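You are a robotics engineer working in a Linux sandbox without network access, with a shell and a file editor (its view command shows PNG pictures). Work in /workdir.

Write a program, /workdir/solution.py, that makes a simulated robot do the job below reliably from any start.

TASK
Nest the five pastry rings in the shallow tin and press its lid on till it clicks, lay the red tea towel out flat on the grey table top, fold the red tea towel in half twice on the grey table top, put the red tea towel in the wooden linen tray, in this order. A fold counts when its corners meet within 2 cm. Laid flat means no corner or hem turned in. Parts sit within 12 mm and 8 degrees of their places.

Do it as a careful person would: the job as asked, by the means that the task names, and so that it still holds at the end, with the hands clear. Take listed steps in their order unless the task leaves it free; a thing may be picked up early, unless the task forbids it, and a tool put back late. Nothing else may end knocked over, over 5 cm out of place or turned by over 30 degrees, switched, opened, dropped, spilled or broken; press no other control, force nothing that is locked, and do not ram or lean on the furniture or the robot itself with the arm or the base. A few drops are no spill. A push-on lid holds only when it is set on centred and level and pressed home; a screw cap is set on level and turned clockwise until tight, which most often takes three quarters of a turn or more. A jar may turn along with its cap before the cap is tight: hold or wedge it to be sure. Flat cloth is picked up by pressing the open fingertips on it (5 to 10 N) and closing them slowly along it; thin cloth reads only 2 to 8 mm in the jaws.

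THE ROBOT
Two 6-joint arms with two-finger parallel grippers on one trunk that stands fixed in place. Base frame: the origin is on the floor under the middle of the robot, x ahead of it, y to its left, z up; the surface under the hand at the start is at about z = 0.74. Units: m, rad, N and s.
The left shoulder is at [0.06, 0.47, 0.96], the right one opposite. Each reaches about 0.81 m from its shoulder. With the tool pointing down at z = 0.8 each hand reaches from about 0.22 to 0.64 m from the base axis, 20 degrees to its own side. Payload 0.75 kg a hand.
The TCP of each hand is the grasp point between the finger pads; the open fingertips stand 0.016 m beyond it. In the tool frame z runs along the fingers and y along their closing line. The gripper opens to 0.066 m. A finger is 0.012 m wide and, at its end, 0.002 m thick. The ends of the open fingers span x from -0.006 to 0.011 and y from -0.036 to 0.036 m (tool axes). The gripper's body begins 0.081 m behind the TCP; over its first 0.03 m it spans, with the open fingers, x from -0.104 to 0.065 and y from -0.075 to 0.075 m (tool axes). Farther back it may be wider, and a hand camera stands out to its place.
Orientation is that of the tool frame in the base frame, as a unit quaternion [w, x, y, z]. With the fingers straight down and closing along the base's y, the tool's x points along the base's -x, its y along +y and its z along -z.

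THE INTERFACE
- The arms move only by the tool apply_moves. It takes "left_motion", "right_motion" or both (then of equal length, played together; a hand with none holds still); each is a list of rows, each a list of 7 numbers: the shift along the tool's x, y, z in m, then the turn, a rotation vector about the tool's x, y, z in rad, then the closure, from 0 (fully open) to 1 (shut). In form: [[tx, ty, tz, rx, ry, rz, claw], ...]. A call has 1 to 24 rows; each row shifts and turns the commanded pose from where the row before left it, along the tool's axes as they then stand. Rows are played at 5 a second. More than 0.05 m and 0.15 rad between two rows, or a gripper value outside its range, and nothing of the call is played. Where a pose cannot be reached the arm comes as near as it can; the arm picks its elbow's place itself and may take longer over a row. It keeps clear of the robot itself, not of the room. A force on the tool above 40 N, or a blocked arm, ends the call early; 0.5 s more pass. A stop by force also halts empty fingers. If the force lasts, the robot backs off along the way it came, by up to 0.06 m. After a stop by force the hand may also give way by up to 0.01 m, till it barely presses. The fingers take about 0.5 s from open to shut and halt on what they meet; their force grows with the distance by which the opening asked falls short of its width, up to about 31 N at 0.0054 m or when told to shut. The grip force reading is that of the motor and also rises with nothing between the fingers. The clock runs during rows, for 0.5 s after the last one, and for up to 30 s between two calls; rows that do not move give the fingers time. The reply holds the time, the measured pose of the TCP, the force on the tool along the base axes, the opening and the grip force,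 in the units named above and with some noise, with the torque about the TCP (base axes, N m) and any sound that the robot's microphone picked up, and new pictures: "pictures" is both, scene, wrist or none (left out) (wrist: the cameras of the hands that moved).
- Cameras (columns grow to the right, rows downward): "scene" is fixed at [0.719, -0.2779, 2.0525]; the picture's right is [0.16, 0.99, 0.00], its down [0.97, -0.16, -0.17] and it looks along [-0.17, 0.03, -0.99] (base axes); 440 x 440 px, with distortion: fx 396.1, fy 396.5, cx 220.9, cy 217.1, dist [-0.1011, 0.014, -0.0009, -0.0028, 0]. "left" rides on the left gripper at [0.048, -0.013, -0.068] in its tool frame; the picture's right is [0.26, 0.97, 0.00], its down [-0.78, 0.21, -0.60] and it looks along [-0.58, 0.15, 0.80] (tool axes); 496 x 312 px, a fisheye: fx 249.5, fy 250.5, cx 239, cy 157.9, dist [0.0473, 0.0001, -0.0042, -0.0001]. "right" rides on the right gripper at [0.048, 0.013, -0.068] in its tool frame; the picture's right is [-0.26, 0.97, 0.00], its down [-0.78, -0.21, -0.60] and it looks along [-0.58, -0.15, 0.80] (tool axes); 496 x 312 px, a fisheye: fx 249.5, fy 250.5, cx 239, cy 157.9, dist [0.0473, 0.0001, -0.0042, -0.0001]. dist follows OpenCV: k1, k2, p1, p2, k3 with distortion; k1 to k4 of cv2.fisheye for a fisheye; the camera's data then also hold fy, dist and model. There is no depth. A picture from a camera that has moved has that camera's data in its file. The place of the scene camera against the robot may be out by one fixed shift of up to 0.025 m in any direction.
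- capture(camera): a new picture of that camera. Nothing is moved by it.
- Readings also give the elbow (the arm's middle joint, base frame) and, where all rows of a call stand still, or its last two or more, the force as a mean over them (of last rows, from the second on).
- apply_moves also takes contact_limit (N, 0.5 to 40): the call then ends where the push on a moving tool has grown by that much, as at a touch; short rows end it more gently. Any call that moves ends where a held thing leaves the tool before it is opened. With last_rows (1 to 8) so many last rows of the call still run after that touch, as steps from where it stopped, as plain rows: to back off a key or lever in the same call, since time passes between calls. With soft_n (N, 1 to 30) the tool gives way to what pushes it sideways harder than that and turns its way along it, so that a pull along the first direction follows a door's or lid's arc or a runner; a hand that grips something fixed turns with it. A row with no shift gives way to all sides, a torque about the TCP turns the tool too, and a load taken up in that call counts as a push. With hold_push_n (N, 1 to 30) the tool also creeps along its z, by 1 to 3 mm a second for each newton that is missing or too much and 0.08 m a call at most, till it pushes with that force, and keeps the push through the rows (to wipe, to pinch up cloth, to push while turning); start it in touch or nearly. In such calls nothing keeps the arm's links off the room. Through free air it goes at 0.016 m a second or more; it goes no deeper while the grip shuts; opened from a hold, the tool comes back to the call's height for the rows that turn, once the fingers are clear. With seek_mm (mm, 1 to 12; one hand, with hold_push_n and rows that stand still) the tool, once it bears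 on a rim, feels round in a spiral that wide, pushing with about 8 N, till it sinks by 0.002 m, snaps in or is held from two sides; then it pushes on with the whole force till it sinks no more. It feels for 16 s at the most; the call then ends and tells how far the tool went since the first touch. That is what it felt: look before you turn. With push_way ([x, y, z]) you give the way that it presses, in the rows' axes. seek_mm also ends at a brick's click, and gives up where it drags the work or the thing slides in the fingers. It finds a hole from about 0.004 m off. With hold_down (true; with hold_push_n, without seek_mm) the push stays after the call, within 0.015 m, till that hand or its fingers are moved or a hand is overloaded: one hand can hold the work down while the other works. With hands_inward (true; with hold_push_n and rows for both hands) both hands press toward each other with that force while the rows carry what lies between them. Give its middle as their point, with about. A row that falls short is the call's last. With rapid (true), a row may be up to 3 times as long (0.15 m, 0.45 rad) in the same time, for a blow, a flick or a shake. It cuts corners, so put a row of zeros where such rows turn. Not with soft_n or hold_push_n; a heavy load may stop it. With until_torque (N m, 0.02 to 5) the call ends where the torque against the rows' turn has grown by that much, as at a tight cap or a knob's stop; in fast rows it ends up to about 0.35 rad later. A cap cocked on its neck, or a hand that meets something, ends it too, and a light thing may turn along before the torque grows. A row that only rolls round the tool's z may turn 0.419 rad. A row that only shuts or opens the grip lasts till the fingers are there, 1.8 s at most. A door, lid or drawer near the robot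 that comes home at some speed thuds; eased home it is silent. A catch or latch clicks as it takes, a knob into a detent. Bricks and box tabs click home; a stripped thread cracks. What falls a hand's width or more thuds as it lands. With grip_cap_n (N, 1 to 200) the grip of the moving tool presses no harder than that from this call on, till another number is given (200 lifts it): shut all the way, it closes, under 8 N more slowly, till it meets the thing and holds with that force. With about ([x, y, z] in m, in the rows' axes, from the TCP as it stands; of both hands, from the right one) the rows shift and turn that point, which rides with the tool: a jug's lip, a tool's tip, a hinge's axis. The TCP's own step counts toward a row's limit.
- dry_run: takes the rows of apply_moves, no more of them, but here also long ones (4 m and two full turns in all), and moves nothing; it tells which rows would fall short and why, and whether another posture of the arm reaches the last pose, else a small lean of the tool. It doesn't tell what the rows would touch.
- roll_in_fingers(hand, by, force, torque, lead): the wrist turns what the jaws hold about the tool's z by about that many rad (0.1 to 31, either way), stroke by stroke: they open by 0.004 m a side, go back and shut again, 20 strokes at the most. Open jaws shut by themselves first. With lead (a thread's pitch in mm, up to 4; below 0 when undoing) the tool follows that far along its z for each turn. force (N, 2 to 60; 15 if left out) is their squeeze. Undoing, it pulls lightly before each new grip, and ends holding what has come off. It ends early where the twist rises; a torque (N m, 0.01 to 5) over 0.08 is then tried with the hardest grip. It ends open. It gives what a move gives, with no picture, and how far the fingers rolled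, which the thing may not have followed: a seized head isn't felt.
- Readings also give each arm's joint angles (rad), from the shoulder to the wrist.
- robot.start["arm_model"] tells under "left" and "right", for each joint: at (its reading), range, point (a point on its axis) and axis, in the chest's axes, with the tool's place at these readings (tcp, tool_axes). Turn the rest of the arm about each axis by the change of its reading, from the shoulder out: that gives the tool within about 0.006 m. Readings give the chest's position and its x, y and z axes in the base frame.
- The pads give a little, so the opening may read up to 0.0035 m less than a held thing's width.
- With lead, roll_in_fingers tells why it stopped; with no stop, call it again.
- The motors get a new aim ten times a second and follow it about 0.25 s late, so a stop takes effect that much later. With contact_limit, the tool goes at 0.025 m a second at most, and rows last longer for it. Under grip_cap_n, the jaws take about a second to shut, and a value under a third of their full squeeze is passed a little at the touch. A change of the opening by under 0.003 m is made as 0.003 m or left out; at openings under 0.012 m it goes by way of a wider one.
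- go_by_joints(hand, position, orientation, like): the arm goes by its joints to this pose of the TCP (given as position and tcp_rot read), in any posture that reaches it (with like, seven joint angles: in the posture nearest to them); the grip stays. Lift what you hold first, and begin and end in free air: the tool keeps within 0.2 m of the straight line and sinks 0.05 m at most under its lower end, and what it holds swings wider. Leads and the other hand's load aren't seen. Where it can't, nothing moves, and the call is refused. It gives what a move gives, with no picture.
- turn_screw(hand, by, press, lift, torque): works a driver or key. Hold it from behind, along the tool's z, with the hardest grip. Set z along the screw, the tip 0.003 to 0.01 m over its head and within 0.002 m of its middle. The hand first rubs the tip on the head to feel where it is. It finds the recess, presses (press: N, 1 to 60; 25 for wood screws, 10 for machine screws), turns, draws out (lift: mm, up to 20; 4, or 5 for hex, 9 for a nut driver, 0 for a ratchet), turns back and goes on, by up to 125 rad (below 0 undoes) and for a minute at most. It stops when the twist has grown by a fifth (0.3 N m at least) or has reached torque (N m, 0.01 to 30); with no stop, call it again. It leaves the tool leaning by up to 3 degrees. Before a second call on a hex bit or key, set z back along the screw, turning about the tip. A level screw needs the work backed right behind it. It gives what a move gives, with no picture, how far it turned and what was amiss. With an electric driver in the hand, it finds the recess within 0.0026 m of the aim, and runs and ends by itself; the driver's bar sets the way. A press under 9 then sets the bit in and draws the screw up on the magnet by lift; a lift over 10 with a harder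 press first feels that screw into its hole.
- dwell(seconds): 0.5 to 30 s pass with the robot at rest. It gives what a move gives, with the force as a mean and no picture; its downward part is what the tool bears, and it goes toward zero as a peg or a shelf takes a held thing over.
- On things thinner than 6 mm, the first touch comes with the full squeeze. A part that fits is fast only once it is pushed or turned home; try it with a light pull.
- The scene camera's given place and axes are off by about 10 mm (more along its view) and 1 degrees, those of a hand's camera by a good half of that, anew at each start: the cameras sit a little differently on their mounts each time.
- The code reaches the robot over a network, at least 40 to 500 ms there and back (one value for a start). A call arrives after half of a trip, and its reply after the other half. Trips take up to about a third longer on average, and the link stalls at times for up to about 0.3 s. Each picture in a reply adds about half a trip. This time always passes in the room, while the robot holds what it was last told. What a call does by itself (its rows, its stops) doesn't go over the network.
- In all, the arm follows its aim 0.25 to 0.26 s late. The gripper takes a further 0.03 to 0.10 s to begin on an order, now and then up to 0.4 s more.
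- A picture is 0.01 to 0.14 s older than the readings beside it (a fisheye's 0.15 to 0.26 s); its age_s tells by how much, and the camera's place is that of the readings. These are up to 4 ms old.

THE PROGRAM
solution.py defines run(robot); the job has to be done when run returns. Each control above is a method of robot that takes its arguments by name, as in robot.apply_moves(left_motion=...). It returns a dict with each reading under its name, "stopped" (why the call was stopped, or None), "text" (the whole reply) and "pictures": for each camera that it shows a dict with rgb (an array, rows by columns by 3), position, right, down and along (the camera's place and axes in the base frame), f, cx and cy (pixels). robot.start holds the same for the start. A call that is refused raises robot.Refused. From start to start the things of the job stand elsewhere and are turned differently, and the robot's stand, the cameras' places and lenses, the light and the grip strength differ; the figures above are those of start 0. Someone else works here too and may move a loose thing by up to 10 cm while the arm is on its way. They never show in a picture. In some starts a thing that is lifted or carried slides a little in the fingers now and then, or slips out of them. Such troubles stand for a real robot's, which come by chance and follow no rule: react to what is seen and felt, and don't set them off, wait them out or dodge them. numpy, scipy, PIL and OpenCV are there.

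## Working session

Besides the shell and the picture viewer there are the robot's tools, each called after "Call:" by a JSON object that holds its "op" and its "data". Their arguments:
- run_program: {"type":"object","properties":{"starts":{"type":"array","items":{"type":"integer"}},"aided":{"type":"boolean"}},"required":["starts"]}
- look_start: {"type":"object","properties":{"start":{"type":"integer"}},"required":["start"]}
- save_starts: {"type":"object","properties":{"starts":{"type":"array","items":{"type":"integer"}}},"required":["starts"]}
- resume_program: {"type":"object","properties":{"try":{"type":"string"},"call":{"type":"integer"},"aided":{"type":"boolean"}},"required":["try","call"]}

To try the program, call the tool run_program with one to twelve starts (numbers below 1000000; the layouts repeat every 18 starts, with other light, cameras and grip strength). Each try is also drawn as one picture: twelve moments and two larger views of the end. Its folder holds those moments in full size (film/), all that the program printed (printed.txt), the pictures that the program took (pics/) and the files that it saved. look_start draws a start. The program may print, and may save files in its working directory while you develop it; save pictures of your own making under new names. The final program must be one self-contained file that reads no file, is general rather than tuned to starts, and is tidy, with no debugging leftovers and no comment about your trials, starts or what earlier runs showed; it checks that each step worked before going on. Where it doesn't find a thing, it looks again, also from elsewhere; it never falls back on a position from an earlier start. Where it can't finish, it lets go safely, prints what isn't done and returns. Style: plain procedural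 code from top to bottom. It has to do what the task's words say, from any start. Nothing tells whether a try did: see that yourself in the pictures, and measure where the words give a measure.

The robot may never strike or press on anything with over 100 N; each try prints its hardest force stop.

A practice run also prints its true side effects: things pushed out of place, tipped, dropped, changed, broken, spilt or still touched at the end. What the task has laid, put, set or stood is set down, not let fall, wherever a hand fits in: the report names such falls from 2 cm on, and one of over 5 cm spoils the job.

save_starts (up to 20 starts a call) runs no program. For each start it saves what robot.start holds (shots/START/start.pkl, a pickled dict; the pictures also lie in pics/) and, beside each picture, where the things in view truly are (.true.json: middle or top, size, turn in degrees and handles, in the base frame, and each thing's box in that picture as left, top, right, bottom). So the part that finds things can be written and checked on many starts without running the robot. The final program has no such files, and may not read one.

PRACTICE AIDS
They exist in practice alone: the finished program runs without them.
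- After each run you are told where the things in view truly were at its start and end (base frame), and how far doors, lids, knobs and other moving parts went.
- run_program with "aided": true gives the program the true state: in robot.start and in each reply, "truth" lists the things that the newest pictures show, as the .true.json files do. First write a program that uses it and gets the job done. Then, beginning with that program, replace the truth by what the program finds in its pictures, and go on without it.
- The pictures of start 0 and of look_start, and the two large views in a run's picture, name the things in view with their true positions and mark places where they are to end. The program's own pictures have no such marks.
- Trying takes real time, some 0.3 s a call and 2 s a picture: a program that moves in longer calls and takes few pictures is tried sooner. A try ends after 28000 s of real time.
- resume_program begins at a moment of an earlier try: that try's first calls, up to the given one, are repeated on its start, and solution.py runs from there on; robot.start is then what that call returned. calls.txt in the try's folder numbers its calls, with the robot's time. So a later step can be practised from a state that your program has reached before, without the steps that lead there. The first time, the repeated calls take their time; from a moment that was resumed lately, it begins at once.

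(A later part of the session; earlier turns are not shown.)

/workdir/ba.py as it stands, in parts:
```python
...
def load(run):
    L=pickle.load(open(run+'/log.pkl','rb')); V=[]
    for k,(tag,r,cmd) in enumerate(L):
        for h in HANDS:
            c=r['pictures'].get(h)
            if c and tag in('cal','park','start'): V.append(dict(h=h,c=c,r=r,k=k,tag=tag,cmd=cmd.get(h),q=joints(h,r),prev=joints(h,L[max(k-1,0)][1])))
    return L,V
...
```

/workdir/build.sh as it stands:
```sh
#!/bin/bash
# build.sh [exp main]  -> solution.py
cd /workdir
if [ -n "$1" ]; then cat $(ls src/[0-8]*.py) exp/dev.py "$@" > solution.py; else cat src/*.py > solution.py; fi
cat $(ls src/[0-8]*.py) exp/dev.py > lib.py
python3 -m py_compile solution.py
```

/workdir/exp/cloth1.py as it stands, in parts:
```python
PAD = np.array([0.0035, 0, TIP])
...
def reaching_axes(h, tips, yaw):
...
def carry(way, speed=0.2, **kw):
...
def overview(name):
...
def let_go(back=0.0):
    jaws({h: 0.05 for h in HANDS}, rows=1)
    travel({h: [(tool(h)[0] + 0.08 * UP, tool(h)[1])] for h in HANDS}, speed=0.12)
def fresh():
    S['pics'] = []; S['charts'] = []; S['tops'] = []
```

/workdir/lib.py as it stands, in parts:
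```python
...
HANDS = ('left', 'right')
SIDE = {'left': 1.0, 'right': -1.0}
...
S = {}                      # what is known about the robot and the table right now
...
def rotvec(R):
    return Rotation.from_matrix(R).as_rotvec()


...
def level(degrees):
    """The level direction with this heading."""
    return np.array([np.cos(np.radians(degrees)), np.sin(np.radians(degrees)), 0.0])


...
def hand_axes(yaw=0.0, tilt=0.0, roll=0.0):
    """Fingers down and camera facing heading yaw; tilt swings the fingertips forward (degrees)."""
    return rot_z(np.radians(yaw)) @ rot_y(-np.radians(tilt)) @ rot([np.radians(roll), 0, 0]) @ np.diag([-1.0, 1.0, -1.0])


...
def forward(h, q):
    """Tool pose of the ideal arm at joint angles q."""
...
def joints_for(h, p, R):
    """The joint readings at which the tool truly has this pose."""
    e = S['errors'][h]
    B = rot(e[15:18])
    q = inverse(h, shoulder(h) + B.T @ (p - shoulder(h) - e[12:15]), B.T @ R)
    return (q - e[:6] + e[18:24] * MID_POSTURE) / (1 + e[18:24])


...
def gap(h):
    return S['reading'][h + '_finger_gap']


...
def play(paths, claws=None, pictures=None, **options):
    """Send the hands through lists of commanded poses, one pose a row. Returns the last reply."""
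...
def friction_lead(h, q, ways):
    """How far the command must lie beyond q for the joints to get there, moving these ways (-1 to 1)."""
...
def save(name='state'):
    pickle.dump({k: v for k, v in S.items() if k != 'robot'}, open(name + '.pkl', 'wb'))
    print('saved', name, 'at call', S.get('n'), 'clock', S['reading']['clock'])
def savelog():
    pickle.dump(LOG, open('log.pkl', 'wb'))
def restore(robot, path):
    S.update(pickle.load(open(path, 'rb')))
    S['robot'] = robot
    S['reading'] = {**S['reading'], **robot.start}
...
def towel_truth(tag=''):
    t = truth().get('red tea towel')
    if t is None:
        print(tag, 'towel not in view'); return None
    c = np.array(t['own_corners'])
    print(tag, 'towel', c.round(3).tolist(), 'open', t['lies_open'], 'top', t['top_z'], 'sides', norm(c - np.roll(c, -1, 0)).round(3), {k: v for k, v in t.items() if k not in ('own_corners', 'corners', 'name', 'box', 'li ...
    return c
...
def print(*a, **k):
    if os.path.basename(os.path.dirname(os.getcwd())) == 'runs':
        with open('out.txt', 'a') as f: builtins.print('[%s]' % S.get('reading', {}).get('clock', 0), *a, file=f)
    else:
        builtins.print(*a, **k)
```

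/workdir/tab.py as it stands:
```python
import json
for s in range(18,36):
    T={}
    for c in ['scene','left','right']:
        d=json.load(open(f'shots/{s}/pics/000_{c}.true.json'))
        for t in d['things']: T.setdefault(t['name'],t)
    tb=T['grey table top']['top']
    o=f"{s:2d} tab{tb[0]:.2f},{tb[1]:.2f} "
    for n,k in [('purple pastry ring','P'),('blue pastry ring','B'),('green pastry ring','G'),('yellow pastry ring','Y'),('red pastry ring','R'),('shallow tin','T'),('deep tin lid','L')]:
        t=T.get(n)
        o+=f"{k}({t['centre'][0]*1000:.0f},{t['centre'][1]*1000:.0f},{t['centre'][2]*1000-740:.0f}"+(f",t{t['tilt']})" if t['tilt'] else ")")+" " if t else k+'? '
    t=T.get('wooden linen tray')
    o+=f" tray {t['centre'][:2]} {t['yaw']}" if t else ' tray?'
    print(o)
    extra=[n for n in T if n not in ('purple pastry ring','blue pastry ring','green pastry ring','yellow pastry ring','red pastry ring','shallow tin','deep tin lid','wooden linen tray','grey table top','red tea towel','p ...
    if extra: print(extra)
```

```bash
cd /workdir && cat exp/cloth1.py exp/e13.py; cat viz.py pics.py
```

```text
PAD = np.array([0.0035, 0, TIP])
def resync(h):
    p, R = S['command'][h]
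    x, y, z, w = Rotation.from_matrix(R).as_quat()
    call('go_by_joints', hand=h, position=p.tolist(), orientation=[w, x, y, z])
    S['adrift'].discard(h)
def look(h, reply={}):
    v = place_view(raw_view(h, reply))
    S.setdefault('pics', []).append(v)
    return v
def disc(radius):
    return cv2.getStructuringElement(cv2.MORPH_ELLIPSE, (2 * radius + 1,) * 2)
def chart(view, low, high, z, step=0.001):
    x, y = np.meshgrid(np.arange(low[0], high[0], step), np.arange(low[1], high[1], step), indexing='ij')
    P = np.stack([x, y, 0 * x + z], -1)
    uv = project(view, P)
    h = view['hand']
    seen = sample(1 - cv2.dilate(S['fingers'][h], disc(3)).astype(np.float32), uv) > 0.99
    t = sample(tint(view['rgb']) - S['grey'][h], uv)
    green = sample(view['rgb'][:, :, 1], uv)
    redness = cv2.GaussianBlur(t[..., 0] + 0.6 * t[..., 1], (0, 0), 0.0008 / step)
    red = cv2.morphologyEx(((redness > 0.33) & seen & (t[..., 1] > -0.45)).astype(np.uint8), cv2.MORPH_OPEN, disc(1))
    near = cv2.dilate(red, disc(int(0.022 / step))) > 0
    grey = near & seen & (np.abs(redness) < 0.04)
    bright = 1.08 * np.median(green[grey]) if grey.any() else 0
    pale = near & seen & (redness > 0.05) & (t[..., 1] > -0.17) & (green > bright)
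    cloth = cv2.morphologyEx(((red > 0) | pale).astype(np.uint8), cv2.MORPH_CLOSE, disc(int(0.004 / step)))
    cloth = cv2.morphologyEx(ndimage.binary_fill_holes(cloth).astype(np.uint8), cv2.MORPH_OPEN, disc(int(0.002 / step)))
    return dict(low=np.array(low[:2]), step=step, z=z, cloth=cloth, seen=seen, red=red, rgb=sample(view['rgb'], uv))
def at(ch, field, points):
    return sample(field, ((points[..., :2] - ch['low']) / ch['step'])[..., ::-1])
def find_corner(ch, guess, inward, radius=0.05, span=50):
    field = cv2.GaussianBlur(np.where(ch['seen'], ch['cloth'], 0.5).astype(np.float32), (0, 0), 0.0015 / ch['step'])
    s = np.arange(0.004, 0.05, 0.003)[:, None]
    def score(c, a, b):
        total = 0
        for angle, side in ((a, 90), (b, -90)):
            line = c[..., None, :] + s * level(angle)[:2]; n = level(angle + side)[:2]
            total = total + (at(ch, field, line + 0.003 * n) + at(ch, field, line + 0.012 * n) - at(ch, field, line - 0.003 * n) - at(ch, field, line - 0.012 * n)).mean(-1) / 4
        return total
    g = np.arange(-radius, radius, 0.003)
    places = np.stack(np.meshgrid(g, g), -1).reshape(-1, 2) + guess[:2]
    angles = inward + np.arange(-span, span + 1, 8)
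    table = np.array([score(places, a - 45, a + 45) for a in angles])
    i, j = np.unravel_index(table.argmax(), table.shape)
    from scipy.optimize import minimize
    x0 = np.r_[places[j] * 1000, angles[i] - 45, angles[i] + 45]
    fit = minimize(lambda x: -score(x[:2] / 1000, x[2], x[3]) + 2e-4 * (x[3] - x[2] - 90) ** 2, x0, method='Nelder-Mead', options=dict(initial_simplex=np.r_[[x0], x0 + 3 * np.eye(4)], xatol=0.1, fatol=1e-3))
    return np.r_[fit.x[:2] / 1000, ch['z']], fit.x[2], fit.x[3], -fit.fun
def draw_chart(ch, corners=()):
    im = ch['rgb'][:, :, ::-1].copy()
    im[(ch['cloth'] - cv2.erode(ch['cloth'], disc(1))) > 0] = (0, 255, 0)
    for c, a, b, sc in corners:
        for an in (a, b):
            cv2.line(im, *[tuple((((q[:2] - ch['low']) / ch['step'])[::-1]).round().astype(int).tolist()) for q in (c, c + 0.05 * level(an))], (255, 255, 0), 1)
    im = np.ascontiguousarray(im[::-1, ::-1])
    if corners: cv2.putText(im, ' '.join('%.2f' % c[3] for c in corners), (3, 14), 0, 0.5, (0, 255, 255), 1)
    S.setdefault('charts', []).append(im)
    return im
def press_down(h, p, R, force):
    give = 0.0002 + 0.003 * norm((p - shoulder(h))[:2]) ** 2
    aim = p + 0.002 * UP
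    for _ in range(8):
        move(h, aim, R, speed=0.07)
        missing = force + 3.5 - S['reading'][h + '_contact_force'][2]
        if missing < 1.5: break
        aim = aim - UP * min(missing * give, 0.008)
    return aim
def work_jaws(h, claws, **kw):
    p, R = S['command'][h]
    return play({h: [(p + 0.001 * ((len(claws) - 1 - k) % 2) * UP, R) for k in range(len(claws))]}, {h: claws}, **kw)
def shut_on_cloth(h, width):
    work_jaws(h, [claw_for(w) for w in np.linspace(width, 0.012, 9)[1:]] + [1, 1, 1])
    for _ in range(3):
        print('shut', gap(h), S['reading'][h + '_grip_force'])
        if S['reading'][h + '_grip_force'] > 14 and gap(h) < 0.008: break
        work_jaws(h, [claw_for(max(0.0035, gap(h) + 0.0005))] * 2)
        work_jaws(h, [1, 1])
def pinch(h, p, R, width=0.044, force=5):
    tcp = p - R @ PAD
    settle(h, tcp + 0.02 * UP, R, claw=claw_for(width), within=0.002, tries=2)
    press_down(h, tcp, R, force)
    show(h, tcp, 'press'); look(h)
    S['table'] = (tool(h)[0] + tool(h)[1] @ PAD)[2] - 0.002
    shut_on_cloth(h, width)
    r = move(h, at_height(tcp, tool(h)[0][2] + 0.02), R, speed=0.08, pictures='wrist'); look(h, r)
    show(h, tcp, 'lifted')
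    return gap(h) > 0.001
def see_corner(h, guess, yaw, inward, lean=0):
    R = hand_axes(yaw, lean)
    r = move(h, at_height(guess, S['table'] + 0.1) + 0.02 * level(inward) - 0.1 * np.tan(np.radians(lean)) * level(yaw), R, claw=0, rest=1, pictures='wrist')
    ch = chart(look(h, r), guess - 0.11, guess + 0.11, S['table'] + 0.002)
    corner = find_corner(ch, guess, inward)
    draw_chart(ch, [corner]); print('corner', corner)
    return corner
def pinch_corner(h, guess, yaw, inward, lean=0, along_edge=0.012, inset=0.004, width=0.054):
    for attempt in range(3):
        guess, a, b, score = see_corner(h, guess, yaw, inward, lean)
        if (inward - yaw + 180) % 360 - 180 < 0: a, b = b, a
        if pinch(h, guess + along_edge * level(a) + (inset + width / 2) * level(b), hand_axes(a, lean), width, 8):
            return True
        if h in S['adrift']: resync(h)
    raise Trouble('no pinch')
def reaching_axes(h, tips, yaw):
    best = (-9, None)
    outward = level(heading(tips - shoulder(h)))
    for tilt in np.radians(np.arange(0, 112, 2)):
        z = np.sin(tilt) * outward - np.cos(tilt) * UP
        y = unit(np.cross(level(yaw), z))
        R = np.array([np.cross(y, z), y, z]).T
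        room = slack(h, tips - R @ PAD, R)
        if room > best[0]: best = (room, R)
        if room > 0.1: break
    return best[1]
def carry(way, speed=0.2, **kw):
    # way: list of (middle, half spacing, heading of 'ahead')
    tips = {h: tool(h)[0] + tool(h)[1] @ PAD for h in HANDS}
    across = tips['left'] - tips['right']
    marks = np.array([[*(tips['left'] + tips['right']) / 2, norm(across) / 2, heading(across) - 90]] + [[*m, half, ahead] for m, half, ahead in way])
    dense = np.concatenate([np.linspace(a, b, int(max(norm(b[:3] - a[:3]) / 0.04, abs(b[4] - a[4]) / 15)) + 2)[1:] for a, b in zip(marks, marks[1:])])
    poses = {h: [] for h in HANDS}
    for *middle, half, ahead in dense:
        for h in HANDS:
            p = np.array(middle) + half * level(ahead + 90 * SIDE[h])
            R = reaching_axes(h, p, ahead - 90 * SIDE[h])
            poses[h].append((p - R @ PAD, R))
    print('least slack', [round(min(slack(h, *p) for p in poses[h]), 2) for h in HANDS])
    r = travel(poses, speed=speed, **kw)
    print('carried', [(tool(h)[0] - poses[h][-1][0]).round(3) for h in HANDS], [gap(h) for h in HANDS])
    return r
def slide(h, start, end, yaw, force=5):
    R = reaching_axes(h, start, yaw)
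    move(h, start - R @ PAD + 0.03 * UP, R, claw=1)
    aim = press_down(h, start - R @ PAD, R, force)
    show(h, start - R @ PAD, 'slide from')
    goal = aim + (end - start) * [1, 1, 0]
    move(h, goal, R, speed=0.08)
    show(h, goal, 'slide to')
    move(h, goal + 0.04 * UP, R)
def topdown(views, z=0.742, px=0.001):
    x, y = np.meshgrid(np.arange(0.76, 0.14, -px), np.arange(0.14, -0.38, -px), indexing='ij')
    P = np.stack([x, y, 0 * x + z], -1)
    best = np.zeros(x.shape); out = np.zeros(x.shape + (3,), np.uint8)
    for v in views:
        uv = project(v, P)
        free = sample(1 - cv2.dilate(S['fingers'][v['hand']], np.ones((9, 9), np.uint8)), uv)
        d = P - v['place']; w = free * (-d[..., 2]) / norm(d) ** 3
        m = w > best; out[m] = sample(v['rgb'], uv)[m]; best = np.maximum(best, w)
    return out
def overview(name):
    vs = []
    for h in list(S['adrift']): resync(h)
    move('left', [0.3, 0.25, 1.05], hand_axes(-30, 0), claw=0)
    for Rr in ((0.27, -0.14, 1.08, 0, -25), (0.48, -0.14, 1.04, 0, -10)):
        r = move('right', Rr[:3], hand_axes(*Rr[3:]), claw=0, rest=1, pictures='wrist')
        vs.append(place_view(raw_view('right', r)))
    S.setdefault('tops', []).append(np.ascontiguousarray(topdown(vs, S['table'] + 0.002)[:, :, ::-1]))
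    S[name] = vs
def let_go(back=0.0):
    jaws({h: 0.05 for h in HANDS}, rows=1)
    travel({h: [(tool(h)[0] + 0.08 * UP, tool(h)[1])] for h in HANDS}, speed=0.12)
def fresh():
    S['pics'] = []; S['charts'] = []; S['tops'] = []
def vtest(h, p, yaw):
    zs = []
    for roll in (3, -3):
        R = hand_axes(yaw, 0, roll); tcp = np.array(p) - R @ PAD
        move(h, tcp + 0.015 * UP, R, claw=0)
        press_down(h, tcp, R, 3)
        P, Rm = tool(h)
        zs.append(((P + Rm @ PAD)[2] - abs(Rm[2, 1]) * 0.034, S['reading'][h + '_contact_force'][2]))
    move(h, tcp + 0.08 * UP, R)
    print('vtest', h, p, yaw, np.round(zs, 4).tolist(), 'roll error deg', np.degrees((zs[0][0] - zs[1][0]) / 0.068).round(2))
def run(robot):
    quick(robot); fresh()
    S['grey'] = {h: table_tint([v for v in S['views'] if v['hand'] == h]) for h in HANDS}
    S['table'] = 0.742
    c = towel_truth('start')
    o = c[1] - [0.35, -0.241, 0.741]
    vtest('right', (o + [0.265, -0.24, 0.742]).round(3), 90); vtest('right', (o + [0.265, -0.24, 0.742]).round(3), 0)
    vtest('left', (o + [0.255, -0.02, 0.742]).round(3), -90); vtest('left', (o + [0.255, -0.02, 0.742]).round(3), 0)
    move('left', [0.3, 0.2, 0.9], hand_axes(-60))
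    k, a, b, _ = see_corner('right', c[1], 90, 60)
    slide('right', k + 0.018 * level((a + b) / 2), o + [0.255, -0.26, 0], 90)
    c = towel_truth()
    k, a, b, _ = see_corner('left', c[0], -80, -45, 10)
    slide('left', k + 0.018 * level((a + b) / 2), o + [0.225, 0.02, 0], -90)
    c = towel_truth()
    pinch_corner('right', c[1], 90, 45)
    c = towel_truth()
    pinch_corner('left', c[0], -90, -45)
    towel_truth()
    y = o[1] - 0.12; z = S['table']
    carry([((0.32, y, z + 0.1), 0.13, 0), ((0.36, y, z + 0.3), 0.14, 0), ((0.45, y, z + 0.47), 0.145, 0)], rest=4, pictures='both')
    towel_truth()
    save('held')
    carry([((0.66, y, z + 0.47), 0.148, 0)], rest=8, speed=0.12, pictures='both')
    towel_truth()
    carry([((0.65, y, z + 0.42), 0.148, 0), ((0.5, y, z + 0.28), 0.148, 0), ((0.35, y, z + 0.12), 0.148, 0), ((0.245, y, z + 0.02), 0.148, 0), ((0.24, y, z + 0.005), 0.148, 0)], speed=0.15, pictures='wrist')
    towel_truth()
    let_go()
    towel_truth()
    overview('top')
    save(); savelog()
from lib import *
def big(view,sc=2):
    return cv2.resize(view['rgb'][:,:,::-1],None,fx=sc,fy=sc,interpolation=cv2.INTER_CUBIC)
def circ(c,r,axis=(0,0,1),n=64):
    a=np.linspace(0,2*np.pi,n); M=swing(UP,unit(axis)) if unit(axis)[2]>-0.99 else np.eye(3)
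    return np.array(c)+np.stack([r*np.cos(a),r*np.sin(a),0*a],-1)@M.T
def line(im,uv,col,sc=2,closed=False):
    cv2.polylines(im,[np.round(((uv+0.5)*sc-0.5)*16).astype(np.int32)],closed,col,1,cv2.LINE_AA,4)
def dots(im,uv,col,sc=2,r=1):
    for p in np.reshape(uv,(-1,2)): cv2.circle(im,tuple(np.round((p+0.5)*sc-0.5).astype(int).tolist()),r,col,-1)
def grid(ims,cols,out='v/a.png'):
    H=max(i.shape[0] for i in ims); W=max(i.shape[1] for i in ims); M=np.zeros((((len(ims)+cols-1)//cols)*H,cols*W,3),np.uint8)
    for k,i in enumerate(ims): M[k//cols*H:k//cols*H+i.shape[0],k%cols*W:k%cols*W+i.shape[1]]=i if i.ndim==3 else i[:,:,None]
    cv2.imwrite(out,M)
def crop(im,uv,half,sc=2):
    c=(np.array(uv)*sc).astype(int); p=cv2.copyMakeBorder(im,half,half,half,half,0); c=np.clip(c,0,[im.shape[1],im.shape[0]])
    return p[c[1]:c[1]+2*half,c[0]:c[0]+2*half]
def text(im,t):
    cv2.putText(im,str(t),(3,14),0,0.5,(0,255,255),1); return im
def loadS(path):
    S.clear(); S.update(pickle.load(open(path,'rb')))
from viz import *
import sys,glob
n=sorted(glob.glob('runs/*'))[-1][:8]
rows=[]
for d in sorted(glob.glob(n+'*')) if len(sys.argv)<3 else sys.argv[2:]:
    loadS(d+'/state.pkl')
    for k in sys.argv[1]:
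        if k=='p': ims=[text(cv2.resize(v['rgb'][0:240,90:410,::-1],None,fx=0.7,fy=0.7,interpolation=cv2.INTER_AREA),f"{k} {v['hand'][0]} gap {v['gap']*1000:.1f}") for k,v in enumerate(S['pics'])]
        if k=='P': ims=[text(big(v,1),f"{k} {v['hand'][0]} gap {v['gap']*1000:.1f}") for k,v in enumerate(S['pics'])]
        if k=='c': ims=S['charts']
        if k=='t': ims=[cv2.resize(i,None,fx=.75,fy=.75,interpolation=cv2.INTER_AREA) for i in S['tops']]
        rows+=ims
W=1800; x=y=hh=0; M=np.zeros((5000,W,3),np.uint8); mx=0
for i in rows:
    if x+i.shape[1]>W: x=0;y+=hh;hh=0
    M[y:y+i.shape[0],x:x+i.shape[1]]=i; x+=i.shape[1]; hh=max(hh,i.shape[0]); mx=max(mx,x)
cv2.imwrite('v/a.png',M[:y+hh,:mx])
```

```bash
cd /workdir && python3 tab.py 2>/dev/null | head -60; cat runs/017_start7/out.txt | cut -c1-220; python3 pics.py t
```

```text
18 tab0.55,-0.17 P(430,159,27) B(223,54,27) G(226,109,27) Y(298,187,27) R(439,94,27) T(339,64,19) L(594,84,32,t8)  tray [0.399, -0.49] -100.0
19 tab0.60,-0.12 P(481,174,27) B(491,275,27) G(259,188,27) Y(355,245,27) R(512,90,22,t15) T(378,142,19) L(641,168,33,t11)  tray [0.438, -0.451] -74.0
20 tab0.55,-0.17 P(431,161,27) B(413,212,27) G(266,226,27) Y(345,186,27) R(366,52,27) T(259,143,19) L(546,66,33,t11)  tray [0.385, -0.451] -92.0
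21 tab0.55,-0.17 P(382,162,27) B(212,119,27) G(258,227,27) Y(219,47,27) R(341,226,27) T(328,92,19) L(550,166,33,t10)  tray [0.4, -0.418] -78.0
['icing leaflet']
22 tab0.60,-0.12 P(309,199,27) B(534,192,16,t90) G(241,251,27) Y(401,253,27) R(449,93,27) T(366,131,19) L(620,172,35)  tray [0.463, -0.459] -82.0
23 tab0.60,-0.07 P(456,371,12,t90) B(243,141,21,t27) G(257,271,27) Y(371,332,27) R(486,227,27) T(338,166,19) L(625,229,31,t8)  tray [0.438, -0.357] -74.0
24 tab0.60,-0.12 P(514,174,12,t90) B(430,274,27) G(248,197,27) Y(365,294,22,t20) R(472,95,27) T(354,111,19) L(616,169,35)  tray?
25 tab0.60,-0.12 P(465,269,27) B(290,167,27) G(250,262,27) Y(323,269,27) R(487,156,27) T(401,94,19) L(595,187,35)  tray [0.422, -0.475] -81.0
26 tab0.60,-0.07 P(493,307,27) B(278,152,27) G(437,336,22,t24) Y(270,272,27) R(499,171,27) T(366,179,19) L(632,175,33,t11)  tray [0.421, -0.427] -108.0
27 tab0.60,-0.12 P(408,191,27) B(280,94,27) G(308,259,27) Y(332,179,27) R(502,132,27) T(371,85,17,t18) L(632,151,32,t10)  tray [0.411, -0.522] -81.0
28 tab0.60,-0.12 P(306,219,27) B(301,168,27) G(281,278,27) Y(389,269,27) R(476,136,27) T(297,83,17,t17) L(636,139,33,t11)  tray [0.455, -0.428] -114.0
29 tab0.60,-0.12 P(261,174,27) B(249,92,27) G(375,183,27) Y(377,275,22,t20) R(484,217,27) T(332,100,19) L(629,218,31,t8)  tray [0.441, -0.479] -88.0
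30 tab0.60,-0.12 P(295,259,27) B(294,106,27) G(238,280,23,t28) Y(378,242,27) R(262,198,27) T(381,109,19) L(567,167,35)  tray [0.425, -0.471] -84.0
31 tab0.60,-0.12 P(451,268,27) B(286,187,27) G(247,89,22,t24) Y(368,223,27) R(498,116,27) T(378,142,19) L(548,223,31,t8)  tray [0.452, -0.434] -78.0
32 tab0.60,-0.12 P(454,172,27) B(269,157,27) G(257,238,27) Y(352,262,27) R(490,81,24,t20) T(374,133,19) L(638,173,34,t13)  tray [0.414, -0.355] -97.0
33 tab0.60,-0.12 P(363,207,27) B(270,276,27) G(260,215,27) Y(406,297,23,t21) R(496,221,27) T(456,101,19) L(637,161,32,t8)  tray [0.446, -0.436] -113.0
34 tab0.60,-0.12 P(502,229,27) B(247,171,27) G(288,285,22,t24) Y(371,253,27) R(430,143,27) T(333,114,19) L(596,162,34,t12)  tray [0.458, -0.398] -73.0
35 tab0.60,-0.12 P(408,264,27) B(311,223,27) G(323,294,23,t29) Y(264,131,27) R(470,163,27) T(351,115,19) L(577,113,32,t9)  tray [0.403, -0.376] -85.0
[0.0] start towel [[0.315, -0.047, 0.77], [0.35, -0.241, 0.741], [0.578, -0.209, 0.755], [0.561, -0.054, 0.741]] open 0.25 top 0.796 sides [0.199 0.231 0.157 0.248] {}
[14.7] vtest right [ 0.265 -0.24   0.742] 90 [[0.7429, 5.4], [0.7423, 5.3]] roll error deg 0.5
[28.5] vtest right [ 0.265 -0.24   0.742] 0 [[0.7424, 7.9], [0.7428, 7.8]] roll error deg -0.33
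[34.1] a move fell short: out of reach
[35.2] a move fell short: out of reach
[36.5] a move fell short: out of reach
[37.6] a move fell short: out of reach
[38.6] a move fell short: out of reach
[39.7] a move fell short: out of reach
[40.8] a move fell short: out of reach
[42.0] a move fell short: out of reach
[47.4] vtest left [ 0.255 -0.02   0.742] -90 [[0.751, 2.8], [0.7425, 10.8]] roll error deg 7.17
[58.6] vtest left [ 0.255 -0.02   0.742] 0 [[0.7419, 9.5], [0.7423, 6.8]] roll error deg -0.29
[66.2] corner (array([ 0.3551, -0.2367,  0.744 ]), np.float64(24.634942175692338), np.float64(107.19833514819433), np.float64(0.93515238215698))
[72.7] slide from right 72.7 at [ 0.3639 -0.2159  0.7606] err [1.4 0.9 0.6] F [-0.3, 0.7, 9.6] gap 0.0 20.0
[75.6] slide to right 75.6 at [ 0.258  -0.2546  0.7603] err [3.  1.9 4. ] F [4.8, 3.7, -4.7] gap 0.0 19.6
[77.3]  towel [[0.309, -0.023, 0.747], [0.247, -0.272, 0.741], [0.58, -0.21, 0.754], [0.561, -0.054, 0.741]] open 0.35 top 0.796 sides [0.257 0.339 0.158 0.254] {}
[80.7] corner (array([ 0.3092, -0.0209,  0.744 ]), np.float64(-117.9195471445151), np.float64(-29.31432886263533), np.float64(0.8740893165453301))
[85.0] slide from left 85.0 at [ 0.3139 -0.0414  0.76  ] err [-0.4  0.3  0. ] F [0.2, -1.9, 7.3] gap 0.0 19.4
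[87.9] slide to left 87.9 at [0.2225 0.016  0.7613] err [-2.5 -0.5 -0.7] F [4.1, -9.6, -5.6] gap 0.0 19.6
[89.7]  towel [[0.237, 0.021, 0.741], [0.247, -0.272, 0.741], [0.58, -0.21, 0.754], [0.561, -0.054, 0.741]] open 0.41 top 0.796 sides [0.293 0.339 0.158 0.333] {}
[92.1] corner (array([ 0.252 , -0.2681,  0.744 ]), np.float64(3.3686513238389315), np.float64(89.9817461282743), np.float64(0.9655001333695676))
[100.5] press right 100.5 at [ 0.2849 -0.249   0.7599] err [ 2.   1.8 -0.1] F [-4.1, -4.9, 15.3] gap 0.0538 0.7
[104.6] shut 0.0027 9.4
[107.2] shut 0.0023 25.1
[109.1] lifted right 109.1 at [ 0.2826 -0.2511  0.7838] err [-0.3 -0.3 23.8] F [3.8, 5.1, -5.3] gap 0.0023 25.1
[109.1]  towel [[0.237, 0.021, 0.741], [0.271, -0.271, 0.747], [0.582, -0.21, 0.753], [0.561, -0.054, 0.741]] open 0.42 top 0.796 sides [0.294 0.317 0.158 0.333] {}
[111.5] corner (array([0.2378, 0.0226, 0.7439]), np.float64(-95.10222719356659), np.float64(-5.772192882061547), np.float64(0.9669974980245936))
[120.7] press left 120.7 at [0.2689 0.0008 0.7596] err [ 1.6 -3.2 -0.3] F [2.6, -5.4, 14.1] gap 0.0536 0.1
[124.5] shut 0.0025 20.3
[126.6] lifted left 126.6 at [0.2671 0.0009 0.7825] err [-0.2 -3.2 22.6] F [6.0, -11.6, -3.4] gap 0.0025 20.4
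[126.6]  towel [[0.266, 0.013, 0.764], [0.269, -0.273, 0.748], [0.582, -0.21, 0.753], [0.561, -0.054, 0.741]] open 0.41 top 0.796 sides [0.286 0.319 0.158 0.303] {}
[126.6] least slack [np.float64(0.11), np.float64(0.11)]
[132.5] carried [array([0.   , 0.002, 0.001]), array([ 0.   ,  0.   , -0.002])] [0.0023, 0.0023]
[132.5]  towel [[0.456, 0.032, 1.202], [0.446, -0.281, 1.184], [0.477, -0.289, 0.744], [0.477, 0.059, 0.756]] open 0.13 top 1.225 sides [0.314 0.441 0.348 0.447] {}
[132.5] saved held at call 63 clock 132.5
[132.5] least slack [np.float64(0.16), np.float64(0.15)]
[138.6] carried [array([ 0.004,  0.001, -0.012]), array([ 0.002,  0.001, -0.001])] [0.0025, 0.0023]
[138.6]  towel [[0.674, 0.029, 1.192], [0.668, -0.284, 1.184], [0.69, -0.317, 0.75], [0.674, 0.031, 0.747]] open 0.13 top 1.215 sides [0.313 0.436 0.348 0.445] {}
[138.6] least slack [np.float64(0.1), np.float64(0.12)]
[147.0] a move fell short: out of reach
[147.0] carried [array([0.   , 0.002, 0.005]), array([ 0.001, -0.   ,  0.004])] [0.0025, 0.0023]
[147.0]  towel [[0.238, 0.04, 0.747], [0.239, -0.269, 0.741], [0.659, -0.304, 0.741], [0.627, 0.039, 0.741]] open 0.87 top 0.767 sides [0.309 0.421 0.344 0.389] {}
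[151.9]  towel [[0.2, 0.035, 0.741], [0.219, -0.271, 0.741], [0.659, -0.304, 0.741], [0.627, 0.039, 0.741]] open 0.89 top 0.765 sides [0.307 0.441 0.344 0.427] {}
[165.4] saved state at call 73 clock 165.4
```

View /workdir/start0/pics/000_scene.png

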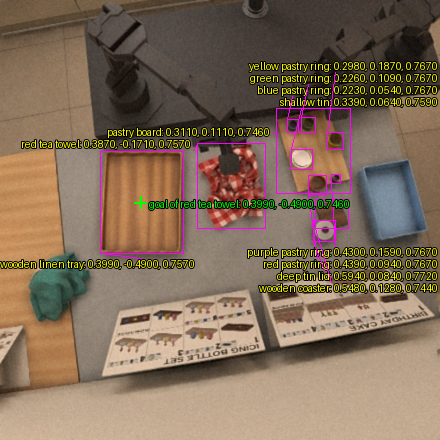

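View /workdir/v/a.png

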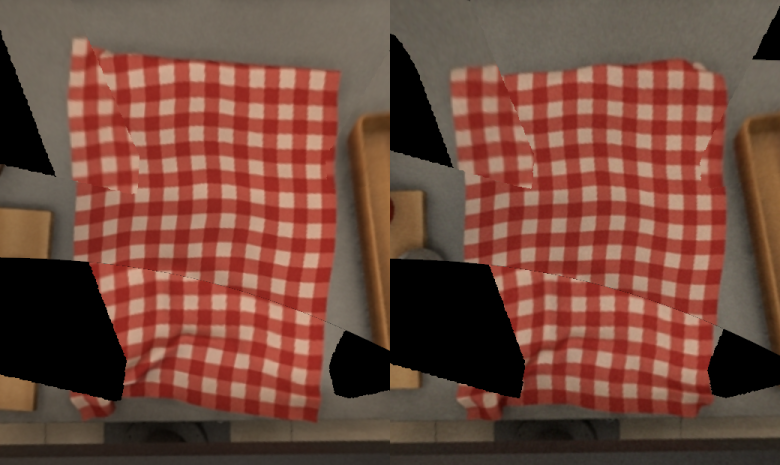

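```bash
cd /workdir && ls runs/017_start7; ls shots/7 shots/7/pics; python3 - <<'E'
import json
t=json.load(open('shots/7/pics/000_scene.true.json'))
for x in (t if isinstance(t,list) else t.get('things',t)): print(x)
E
python3 - <<'E'
import pickle
L=pickle.load(open('/workdir/runs/017_start7/log.pkl','rb'))
for l in L:
    if l['r'].get('clock',0)>33 and l['r'].get('clock',0)<36: print(l['n'], {k:v for k,v in l['r'].items() if k.startswith('left') or k in('stopped',)})
E
grep -n "reach" runs/017_start7/*.txt | head -5
```

```text
calls.txt
film
film.png
held.pkl
log.pkl
out.txt
pics
printed.txt
solution.py
state.pkl
shots/7:
pics
start.pkl

shots/7/pics:
000_left.json
000_left.png
000_left.true.json
000_right.json
000_right.png
000_right.true.json
000_scene.json
000_scene.png
000_scene.true.json
{'name': 'shallow tin', 'centre': [0.401, 0.094, 0.759], 'size': [0.07, 0.07, 0.014], 'yaw': -3.0, 'tilt': 0, 'foot_top_z': [0.752, 0.766], 'box': [170, 245, 204, 261]}
{'name': 'purple pastry ring', 'centre': [0.465, 0.269, 0.767], 'size': [0.024, 0.024, 0.03], 'yaw': 14.0, 'tilt': 0, 'foot_top_z': [0.752, 0.782], 'box': [181, 272, 196, 293]}
{'name': 'blue pastry ring', 'centre': [0.29, 0.167, 0.767], 'size': [0.032, 0.032, 0.03], 'yaw': -96.0, 'tilt': 0, 'foot_top_z': [0.752, 0.782], 'box': [243, 243, 259, 261]}
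{'name': 'green pastry ring', 'centre': [0.25, 0.262, 0.767], 'size': [0.04, 0.04, 0.03], 'yaw': -18.0, 'tilt': 0, 'foot_top_z': [0.752, 0.782], 'box': [282, 253, 304, 275]}
{'name': 'yellow pastry ring', 'centre': [0.323, 0.269, 0.767], 'size': [0.048, 0.048, 0.03], 'yaw': -131.0, 'tilt': 0, 'foot_top_z': [0.752, 0.782], 'box': [248, 259, 274, 283]}
{'name': 'red pastry ring', 'centre': [0.487, 0.156, 0.767], 'size': [0.056, 0.056, 0.03], 'yaw': 73.0, 'tilt': 0, 'foot_top_z': [0.752, 0.782], 'box': [141, 252, 171, 276]}
{'name': 'deep tin lid', 'centre': [0.595, 0.187, 0.775], 'size': [0.068, 0.068, 0.054], 'yaw': 37.0, 'tilt': 0, 'foot_top_z': [0.748, 0.802], 'box': [83, 257, 122, 286]}
{'name': 'red tea towel', 'centre': [0.437, -0.121, 0.757], 'corners': [[0.315, -0.047, 0.77], [0.35, -0.241, 0.741], [0.578, -0.209, 0.755], [0.561, -0.054, 0.741]], 'top_z': 0.796, 'own_corners': [[0.315, -0.047, 0.77], [0.35, -0.241, 0.741], [0.578, -0.209, 0.755], [0.561, -0.054, 0.741]], 'lies_open': 0.25, 'box': [78, 208, 200, 250]}
{'name': 'grey table top', 'top': [0.598, -0.123, 0.74], 'size': [1.18, 0.78], 'yaw': -90.0}
{'name': 'linen tray', 'top': [0.422, -0.475, 0.746], 'size': [0.248, 0.328], 'yaw': -81.0}
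{'name': 'pastry board', 'centre': [0.378, 0.187, 0.746], 'size': [0.19, 0.27, 0.012], 'yaw': -90.0, 'tilt': 0, 'foot_top_z': [0.74, 0.752], 'box': [135, 247, 300, 298]}
{'name': 'wooden coaster', 'centre': [0.614, 0.172, 0.744], 'size': [0.09, 0.09, 0.008], 'yaw': -68.0, 'tilt': 0, 'foot_top_z': [0.74, 0.748], 'box': [56, 278, 85, 291]}
{'name': 'wooden linen tray', 'centre': [0.422, -0.475, 0.757], 'size': [0.26, 0.34, 0.035], 'yaw': -81.0, 'tilt': 0, 'foot_top_z': [0.74, 0.775], 'box': [50, 182, 184, 221]}
{'name': 'blue washing tub', 'centre': [0.632, 0.391, 0.772], 'size': [0.164, 0.244, 0.065], 'yaw': -90.0, 'tilt': 0, 'foot_top_z': [0.74, 0.805], 'box': [8, 273, 210, 402]}
16 {'stopped': None, 'left_position': [0.2524, -0.0358, 0.7666], 'left_tcp_rot': [0.046, 0.735, 0.676, 0.025], 'left_contact_force': [0.9, 0.5, 1.9], 'left_ft_torque': [0.12, -0.03, 0.02], 'left_finger_gap': 0.0661, 'left_grip_force': 0.1, 'left_joint angles': [1.237, 0.859, 0.0, 1.222, -0.098, 1.0, -0.368], 'left_elbow': [0.1469, 0.219, 1.1111], 'left hand out of reach, approached as far as the arm can': "row 2 (row 2: the arm would meet the robot's body; short by 0.009 m and 0.017 rad)", "left joints allow a turn about the tool's z of": [0.175, -2.967]}
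17 {'stopped': None, 'left_position': [0.2526, -0.036, 0.7659], 'left_tcp_rot': [0.047, 0.736, 0.675, 0.024], 'left_contact_force': [-0.7, -0.7, 3.1], 'left_ft_torque': [0.11, 0.03, 0.01], 'left_finger_gap': 0.0661, 'left_grip_force': 0.0, 'left_joint angles': [1.237, 0.859, 0.0, 1.222, -0.098, 0.997, -0.368], 'left_elbow': [0.1469, 0.219, 1.1111], 'left hand out of reach, approached as far as the arm can': "row 1 (row 1: the arm would meet the robot's body; short by 0.004 m and 0.0 rad)", "left joints allow a turn about the tool's z of": [0.0, -2.443]}
runs/017_start7/out.txt:4:[34.1] a move fell short: out of reach
runs/017_start7/out.txt:5:[35.2] a move fell short: out of reach
runs/017_start7/out.txt:6:[36.5] a move fell short: out of reach
runs/017_start7/out.txt:7:[37.6] a move fell short: out of reach
runs/017_start7/out.txt:8:[38.6] a move fell short: out of reach
```

```bash
cd /workdir && python3 - <<'E'
import json,glob
seen={}
for s in range(36):
    for f in glob.glob(f'shots/{s}/pics/*.true.json'):
        t=json.load(open(f))
        for x in (t if isinstance(t,list) else t.get('things',t)):
            if not any(k in x['name'] for k in ('ring','tin','tray','towel','board','coaster','tub','table top')):
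                seen.setdefault((s%18,x['name']),{k:v for k,v in x.items() if k not in('box','name')})
for k in sorted(seen): print(k,seen[k])
E
cat runs/017_start7/calls.txt | sed -n 60,90p; ls runs/017_start7/film; cat t23.py | head -30
```

```text
(3, 'icing leaflet') {'centre': [0.837, -0.403, 0.873], 'size': [0.42, 0.193, 0.265], 'yaw': -90.0, 'tilt': 0, 'foot_top_z': [0.74, 1.005]}
60 111.5 s apply_moves
61 113.9 s apply_moves
62 115.6 s apply_moves
63 117.7 s apply_moves
64 119.2 s apply_moves
65 120.7 s apply_moves
66 121.0 s capture
67 124.5 s apply_moves
68 126.6 s apply_moves
69 127.2 s capture
70 132.5 s apply_moves
71 133.4 s capture
72 138.6 s apply_moves
73 139.5 s capture
74 145.4 s apply_moves
75 147.0 s apply_moves
76 147.7 s capture
77 149.6 s apply_moves
78 151.9 s apply_moves
79 152.3 s capture
80 153.6 s go_by_joints
81 154.7 s go_by_joints
82 158.0 s apply_moves
83 162.5 s apply_moves
84 165.4 s apply_moves
00_0s.png
01_13s.png
02_33s.png
03_51s.png
04_68s.png
05_83s.png
06_90s.png
07_110s.png
08_127s.png
09_139s.png
10_148s.png
11_166s.png
from viz import *
import json,glob
ims=[]
for st in range(18):
    T={}
    for f in glob.glob(f'shots/{st}/pics/*.true.json')+glob.glob(f'shots/{st+18}/pics/*.true.json'):
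        d=json.load(open(f)); d=d if isinstance(d,list) else d.get('things',d)
        for t in d: T[t['name']]=t
    sc=300; im=np.full((270,390,3),255,np.uint8)
    px=lambda p:np.c_[(0.55-np.atleast_2d(p)[:,1])*sc,(0.95-np.atleast_2d(p)[:,0])*sc]
    def rect(c,s,yaw,col):
        q=np.array([[1,1],[1,-1],[-1,-1],[-1,1]])*np.array(s[:2])/2@rot_z(np.radians(yaw))[:2,:2].T+c[:2]; line(im,px(q),col,1,True)
    for n,t in T.items():
        if 'size' in t: rect(t.get('centre',t.get('top')),t['size'],t['yaw'],(0,0,0) if 'table' in n else (200,100,0))
    c=T['red tea towel']['centre']; line(im,px(np.array(T['red tea towel']['own_corners'])),(0,0,255),1,True)
    rect(c,(0.48,0.33),0,(100,100,255))
    for h in HANDS:
        for r in (0.6,0.69): line(im,px(circ(shoulder(h),r)),(0,180,0),1)
    cv2.putText(im,str(st),(3,14),0,0.5,(0,0,0),1); ims.append(im)
grid(ims,5)
```

View /workdir/runs/017_start7/film.png

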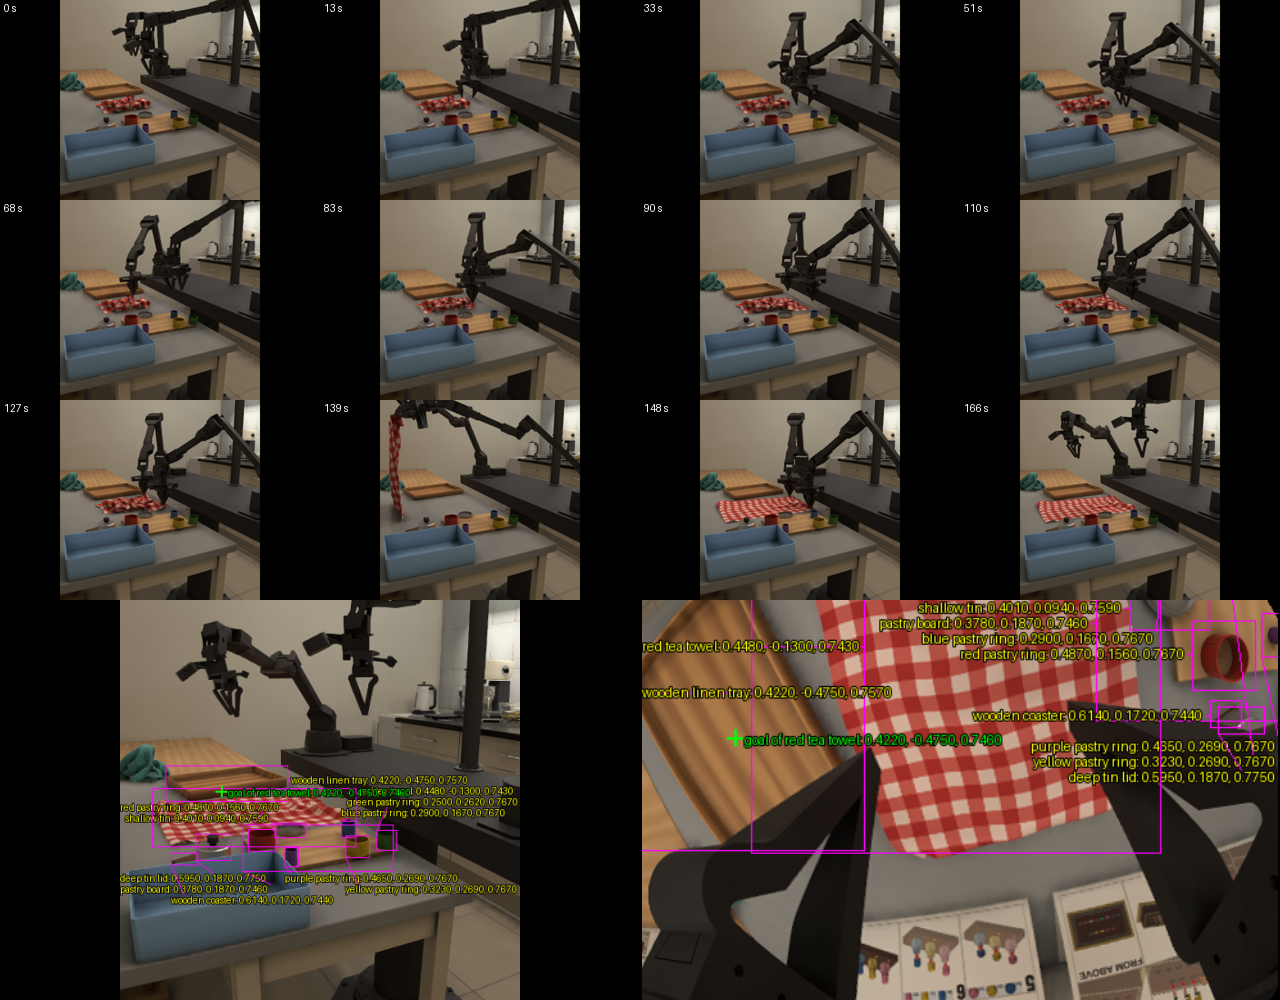

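```bash
cd /workdir
cat > exp/e14.py <<'E'
def dry(h, poses):
    p0, R0 = S['command'][h]; rows = []
    for p, R in poses:
        p = np.array(p); rows.append([float(v) for v in (*(R0.T @ (p - p0)), *rotvec(R0.T @ R), S['claw'][h])]); p0, R0 = p, R
    return S['robot'].dry_run(**{h + '_motion': rows})['text']
def sweep(marks, half, ahead=0, **kw):
    paths = {h: [] for h in HANDS}
    for m in marks:
        for h in HANDS:
            p = np.array(m) + half * level(ahead + 90 * SIDE[h])
            R = reaching_axes(h, p, ahead - 90 * SIDE[h])
            q = joints_for(h, p - R @ PAD, R)
            paths[h].append(forward(h, q + friction_lead(h, q, np.zeros(6))))
    t = S['reading']['clock']
    r = play(paths, rapid=True, **kw)
    print('sweep took', r['clock'] - t, len(marks), [gap(h) for h in HANDS])
def run(robot):
    restore(robot, '/workdir/runs/017_start7/held.pkl'); fresh()
    y = -0.12; z = S['table']; half = 0.16
    for name, x0, rows in (
        ('slow', 0.50, [(0.55, 0.53), (0.60, 0.53), (0.645, 0.515), (0.65, 0.467), (0.64, 0.42), (0.61, 0.385), (0.585, 0.36), (0.585, 0.36)]),
        ('fast', 0.42, [(0.50, 0.54), (0.58, 0.54), (0.645, 0.51), (0.65, 0.44), (0.63, 0.39), (0.6, 0.36), (0.6, 0.36)])):
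        carry([((x0, y, z + 0.3), half, 0), ((x0, y, z + 0.54), half, 0)], rest=10)
        towel_truth('hang')
        sweep([(x, y, z + u) for x, u in rows], half, pictures='both')
        towel_truth(name)
        carry([((0.5, y, z + 0.26), half, 0), ((0.36, y, z + 0.11), half, 0), ((0.265, y, z + 0.015), half, 0)], speed=0.15, pictures='both')
        towel_truth('laid')
    let_go()
    towel_truth('end')
    overview('top')
    save(); savelog()
    h = 'left'
    for yaw, tilt, a, b in ((0, 0, (0.3, 0, 0.76), (0.15, 0, 0.76)), (-90, 0, (0.3, 0, 0.76), (0.15, 0, 0.76)), (-90, 0, (0.3, 0, 0.72), (0.15, 0, 0.72)), (-90, 0, (0.3, 0, 0.78), (0.15, 0, 0.78)), (0, 0, (0.3, 0.2, 0.76), (0.15, 0.2, 0.76)), (-90, 0, (0.3, 0.2, 0.76), (0.15, 0.2, 0.76)), (0, 0, (0.12, 0, 0.95), (0.12, 0, 0.75)), (-90, 45, (0.35, -0.15, 0.76), (0.15, -0.15, 0.76)), (0, -20, (0.3, 0.1, 0.76), (0.15, 0.1, 0.76))):
        R = hand_axes(yaw, tilt)
        print(yaw, tilt, a, b, dry(h, [(a, R), (b, R)]))
E
./build.sh exp/cloth1.py exp/e14.py
```

```text
(no output)
```

Call:
{"op": "resume_program", "data": {"try": "017_start7", "call": 70, "aided": true}}

```text
start 7: the program ran to its end; ended at 190 s after 30 calls; force stops 0; side effects: none; picture: runs/018_start7/film.png
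truly, at the start (base frame, m): shallow tin middle [0.401, 0.094, 0.759], turned -3.0 degrees; purple pastry ring middle [0.465, 0.269, 0.767], turned 14.0 degrees; blue pastry ring middle [0.29, 0.167, 0.767], turned -96.0 degrees; green pastry ring middle [0.25, 0.262, 0.767], turned -18.0 degrees; yellow pastry ring middle [0.323, 0.269, 0.767], turned -131.0 degrees; red pastry ring middle [0.487, 0.156, 0.767], turned 73.0 degrees; deep tin lid middle [0.595, 0.187, 0.775], turned 37.0 degrees; red tea towel middle [0.437, -0.121, 0.757], its own corners [[0.315, -0.047, 0.77], [0.35, -0.241, 0.741], [0.578, -0.209, 0.755], [0.561, -0.054, 0.741]], 25% lying open; grey table top top [0.598, -0.123, 0.74], turned -90.0 degrees; linen tray top [0.422, -0.475, 0.746], turned -81.0 degrees; pastry board middle [0.378, 0.187, 0.746], turned -90.0 degrees; wooden coaster middle [0.614, 0.172, 0.744], turned -68.0 degrees; wooden linen tray middle [0.422, -0.475, 0.757], turned -81.0 degrees; blue washing tub middle [0.632, 0.391, 0.772], turned -90.0 degrees
truly, at the end (base frame, m): shallow tin middle [0.401, 0.094, 0.759], turned -3.0 degrees; purple pastry ring middle [0.465, 0.269, 0.767], turned 14.0 degrees; blue pastry ring middle [0.29, 0.167, 0.767], turned -96.0 degrees; green pastry ring middle [0.25, 0.262, 0.767], turned -18.0 degrees; yellow pastry ring middle [0.323, 0.269, 0.767], turned -131.0 degrees; red pastry ring middle [0.487, 0.156, 0.767], turned 73.0 degrees; deep tin lid middle [0.595, 0.187, 0.775], turned 37.0 degrees; red tea towel middle [0.47, -0.135, 0.743], its own corners [[0.221, 0.048, 0.741], [0.256, -0.294, 0.741], [0.72, -0.311, 0.741], [0.647, 0.03, 0.741]], 92% lying open; grey table top top [0.598, -0.123, 0.74], turned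 -90.0 degrees; linen tray top [0.422, -0.475, 0.746], turned -81.0 degrees; pastry board middle [0.378, 0.187, 0.746], turned -90.0 degrees; wooden linen tray middle [0.422, -0.475, 0.757], turned -81.0 degrees; wooden coaster middle [0.614, 0.172, 0.744], turned -68.0 degrees
```

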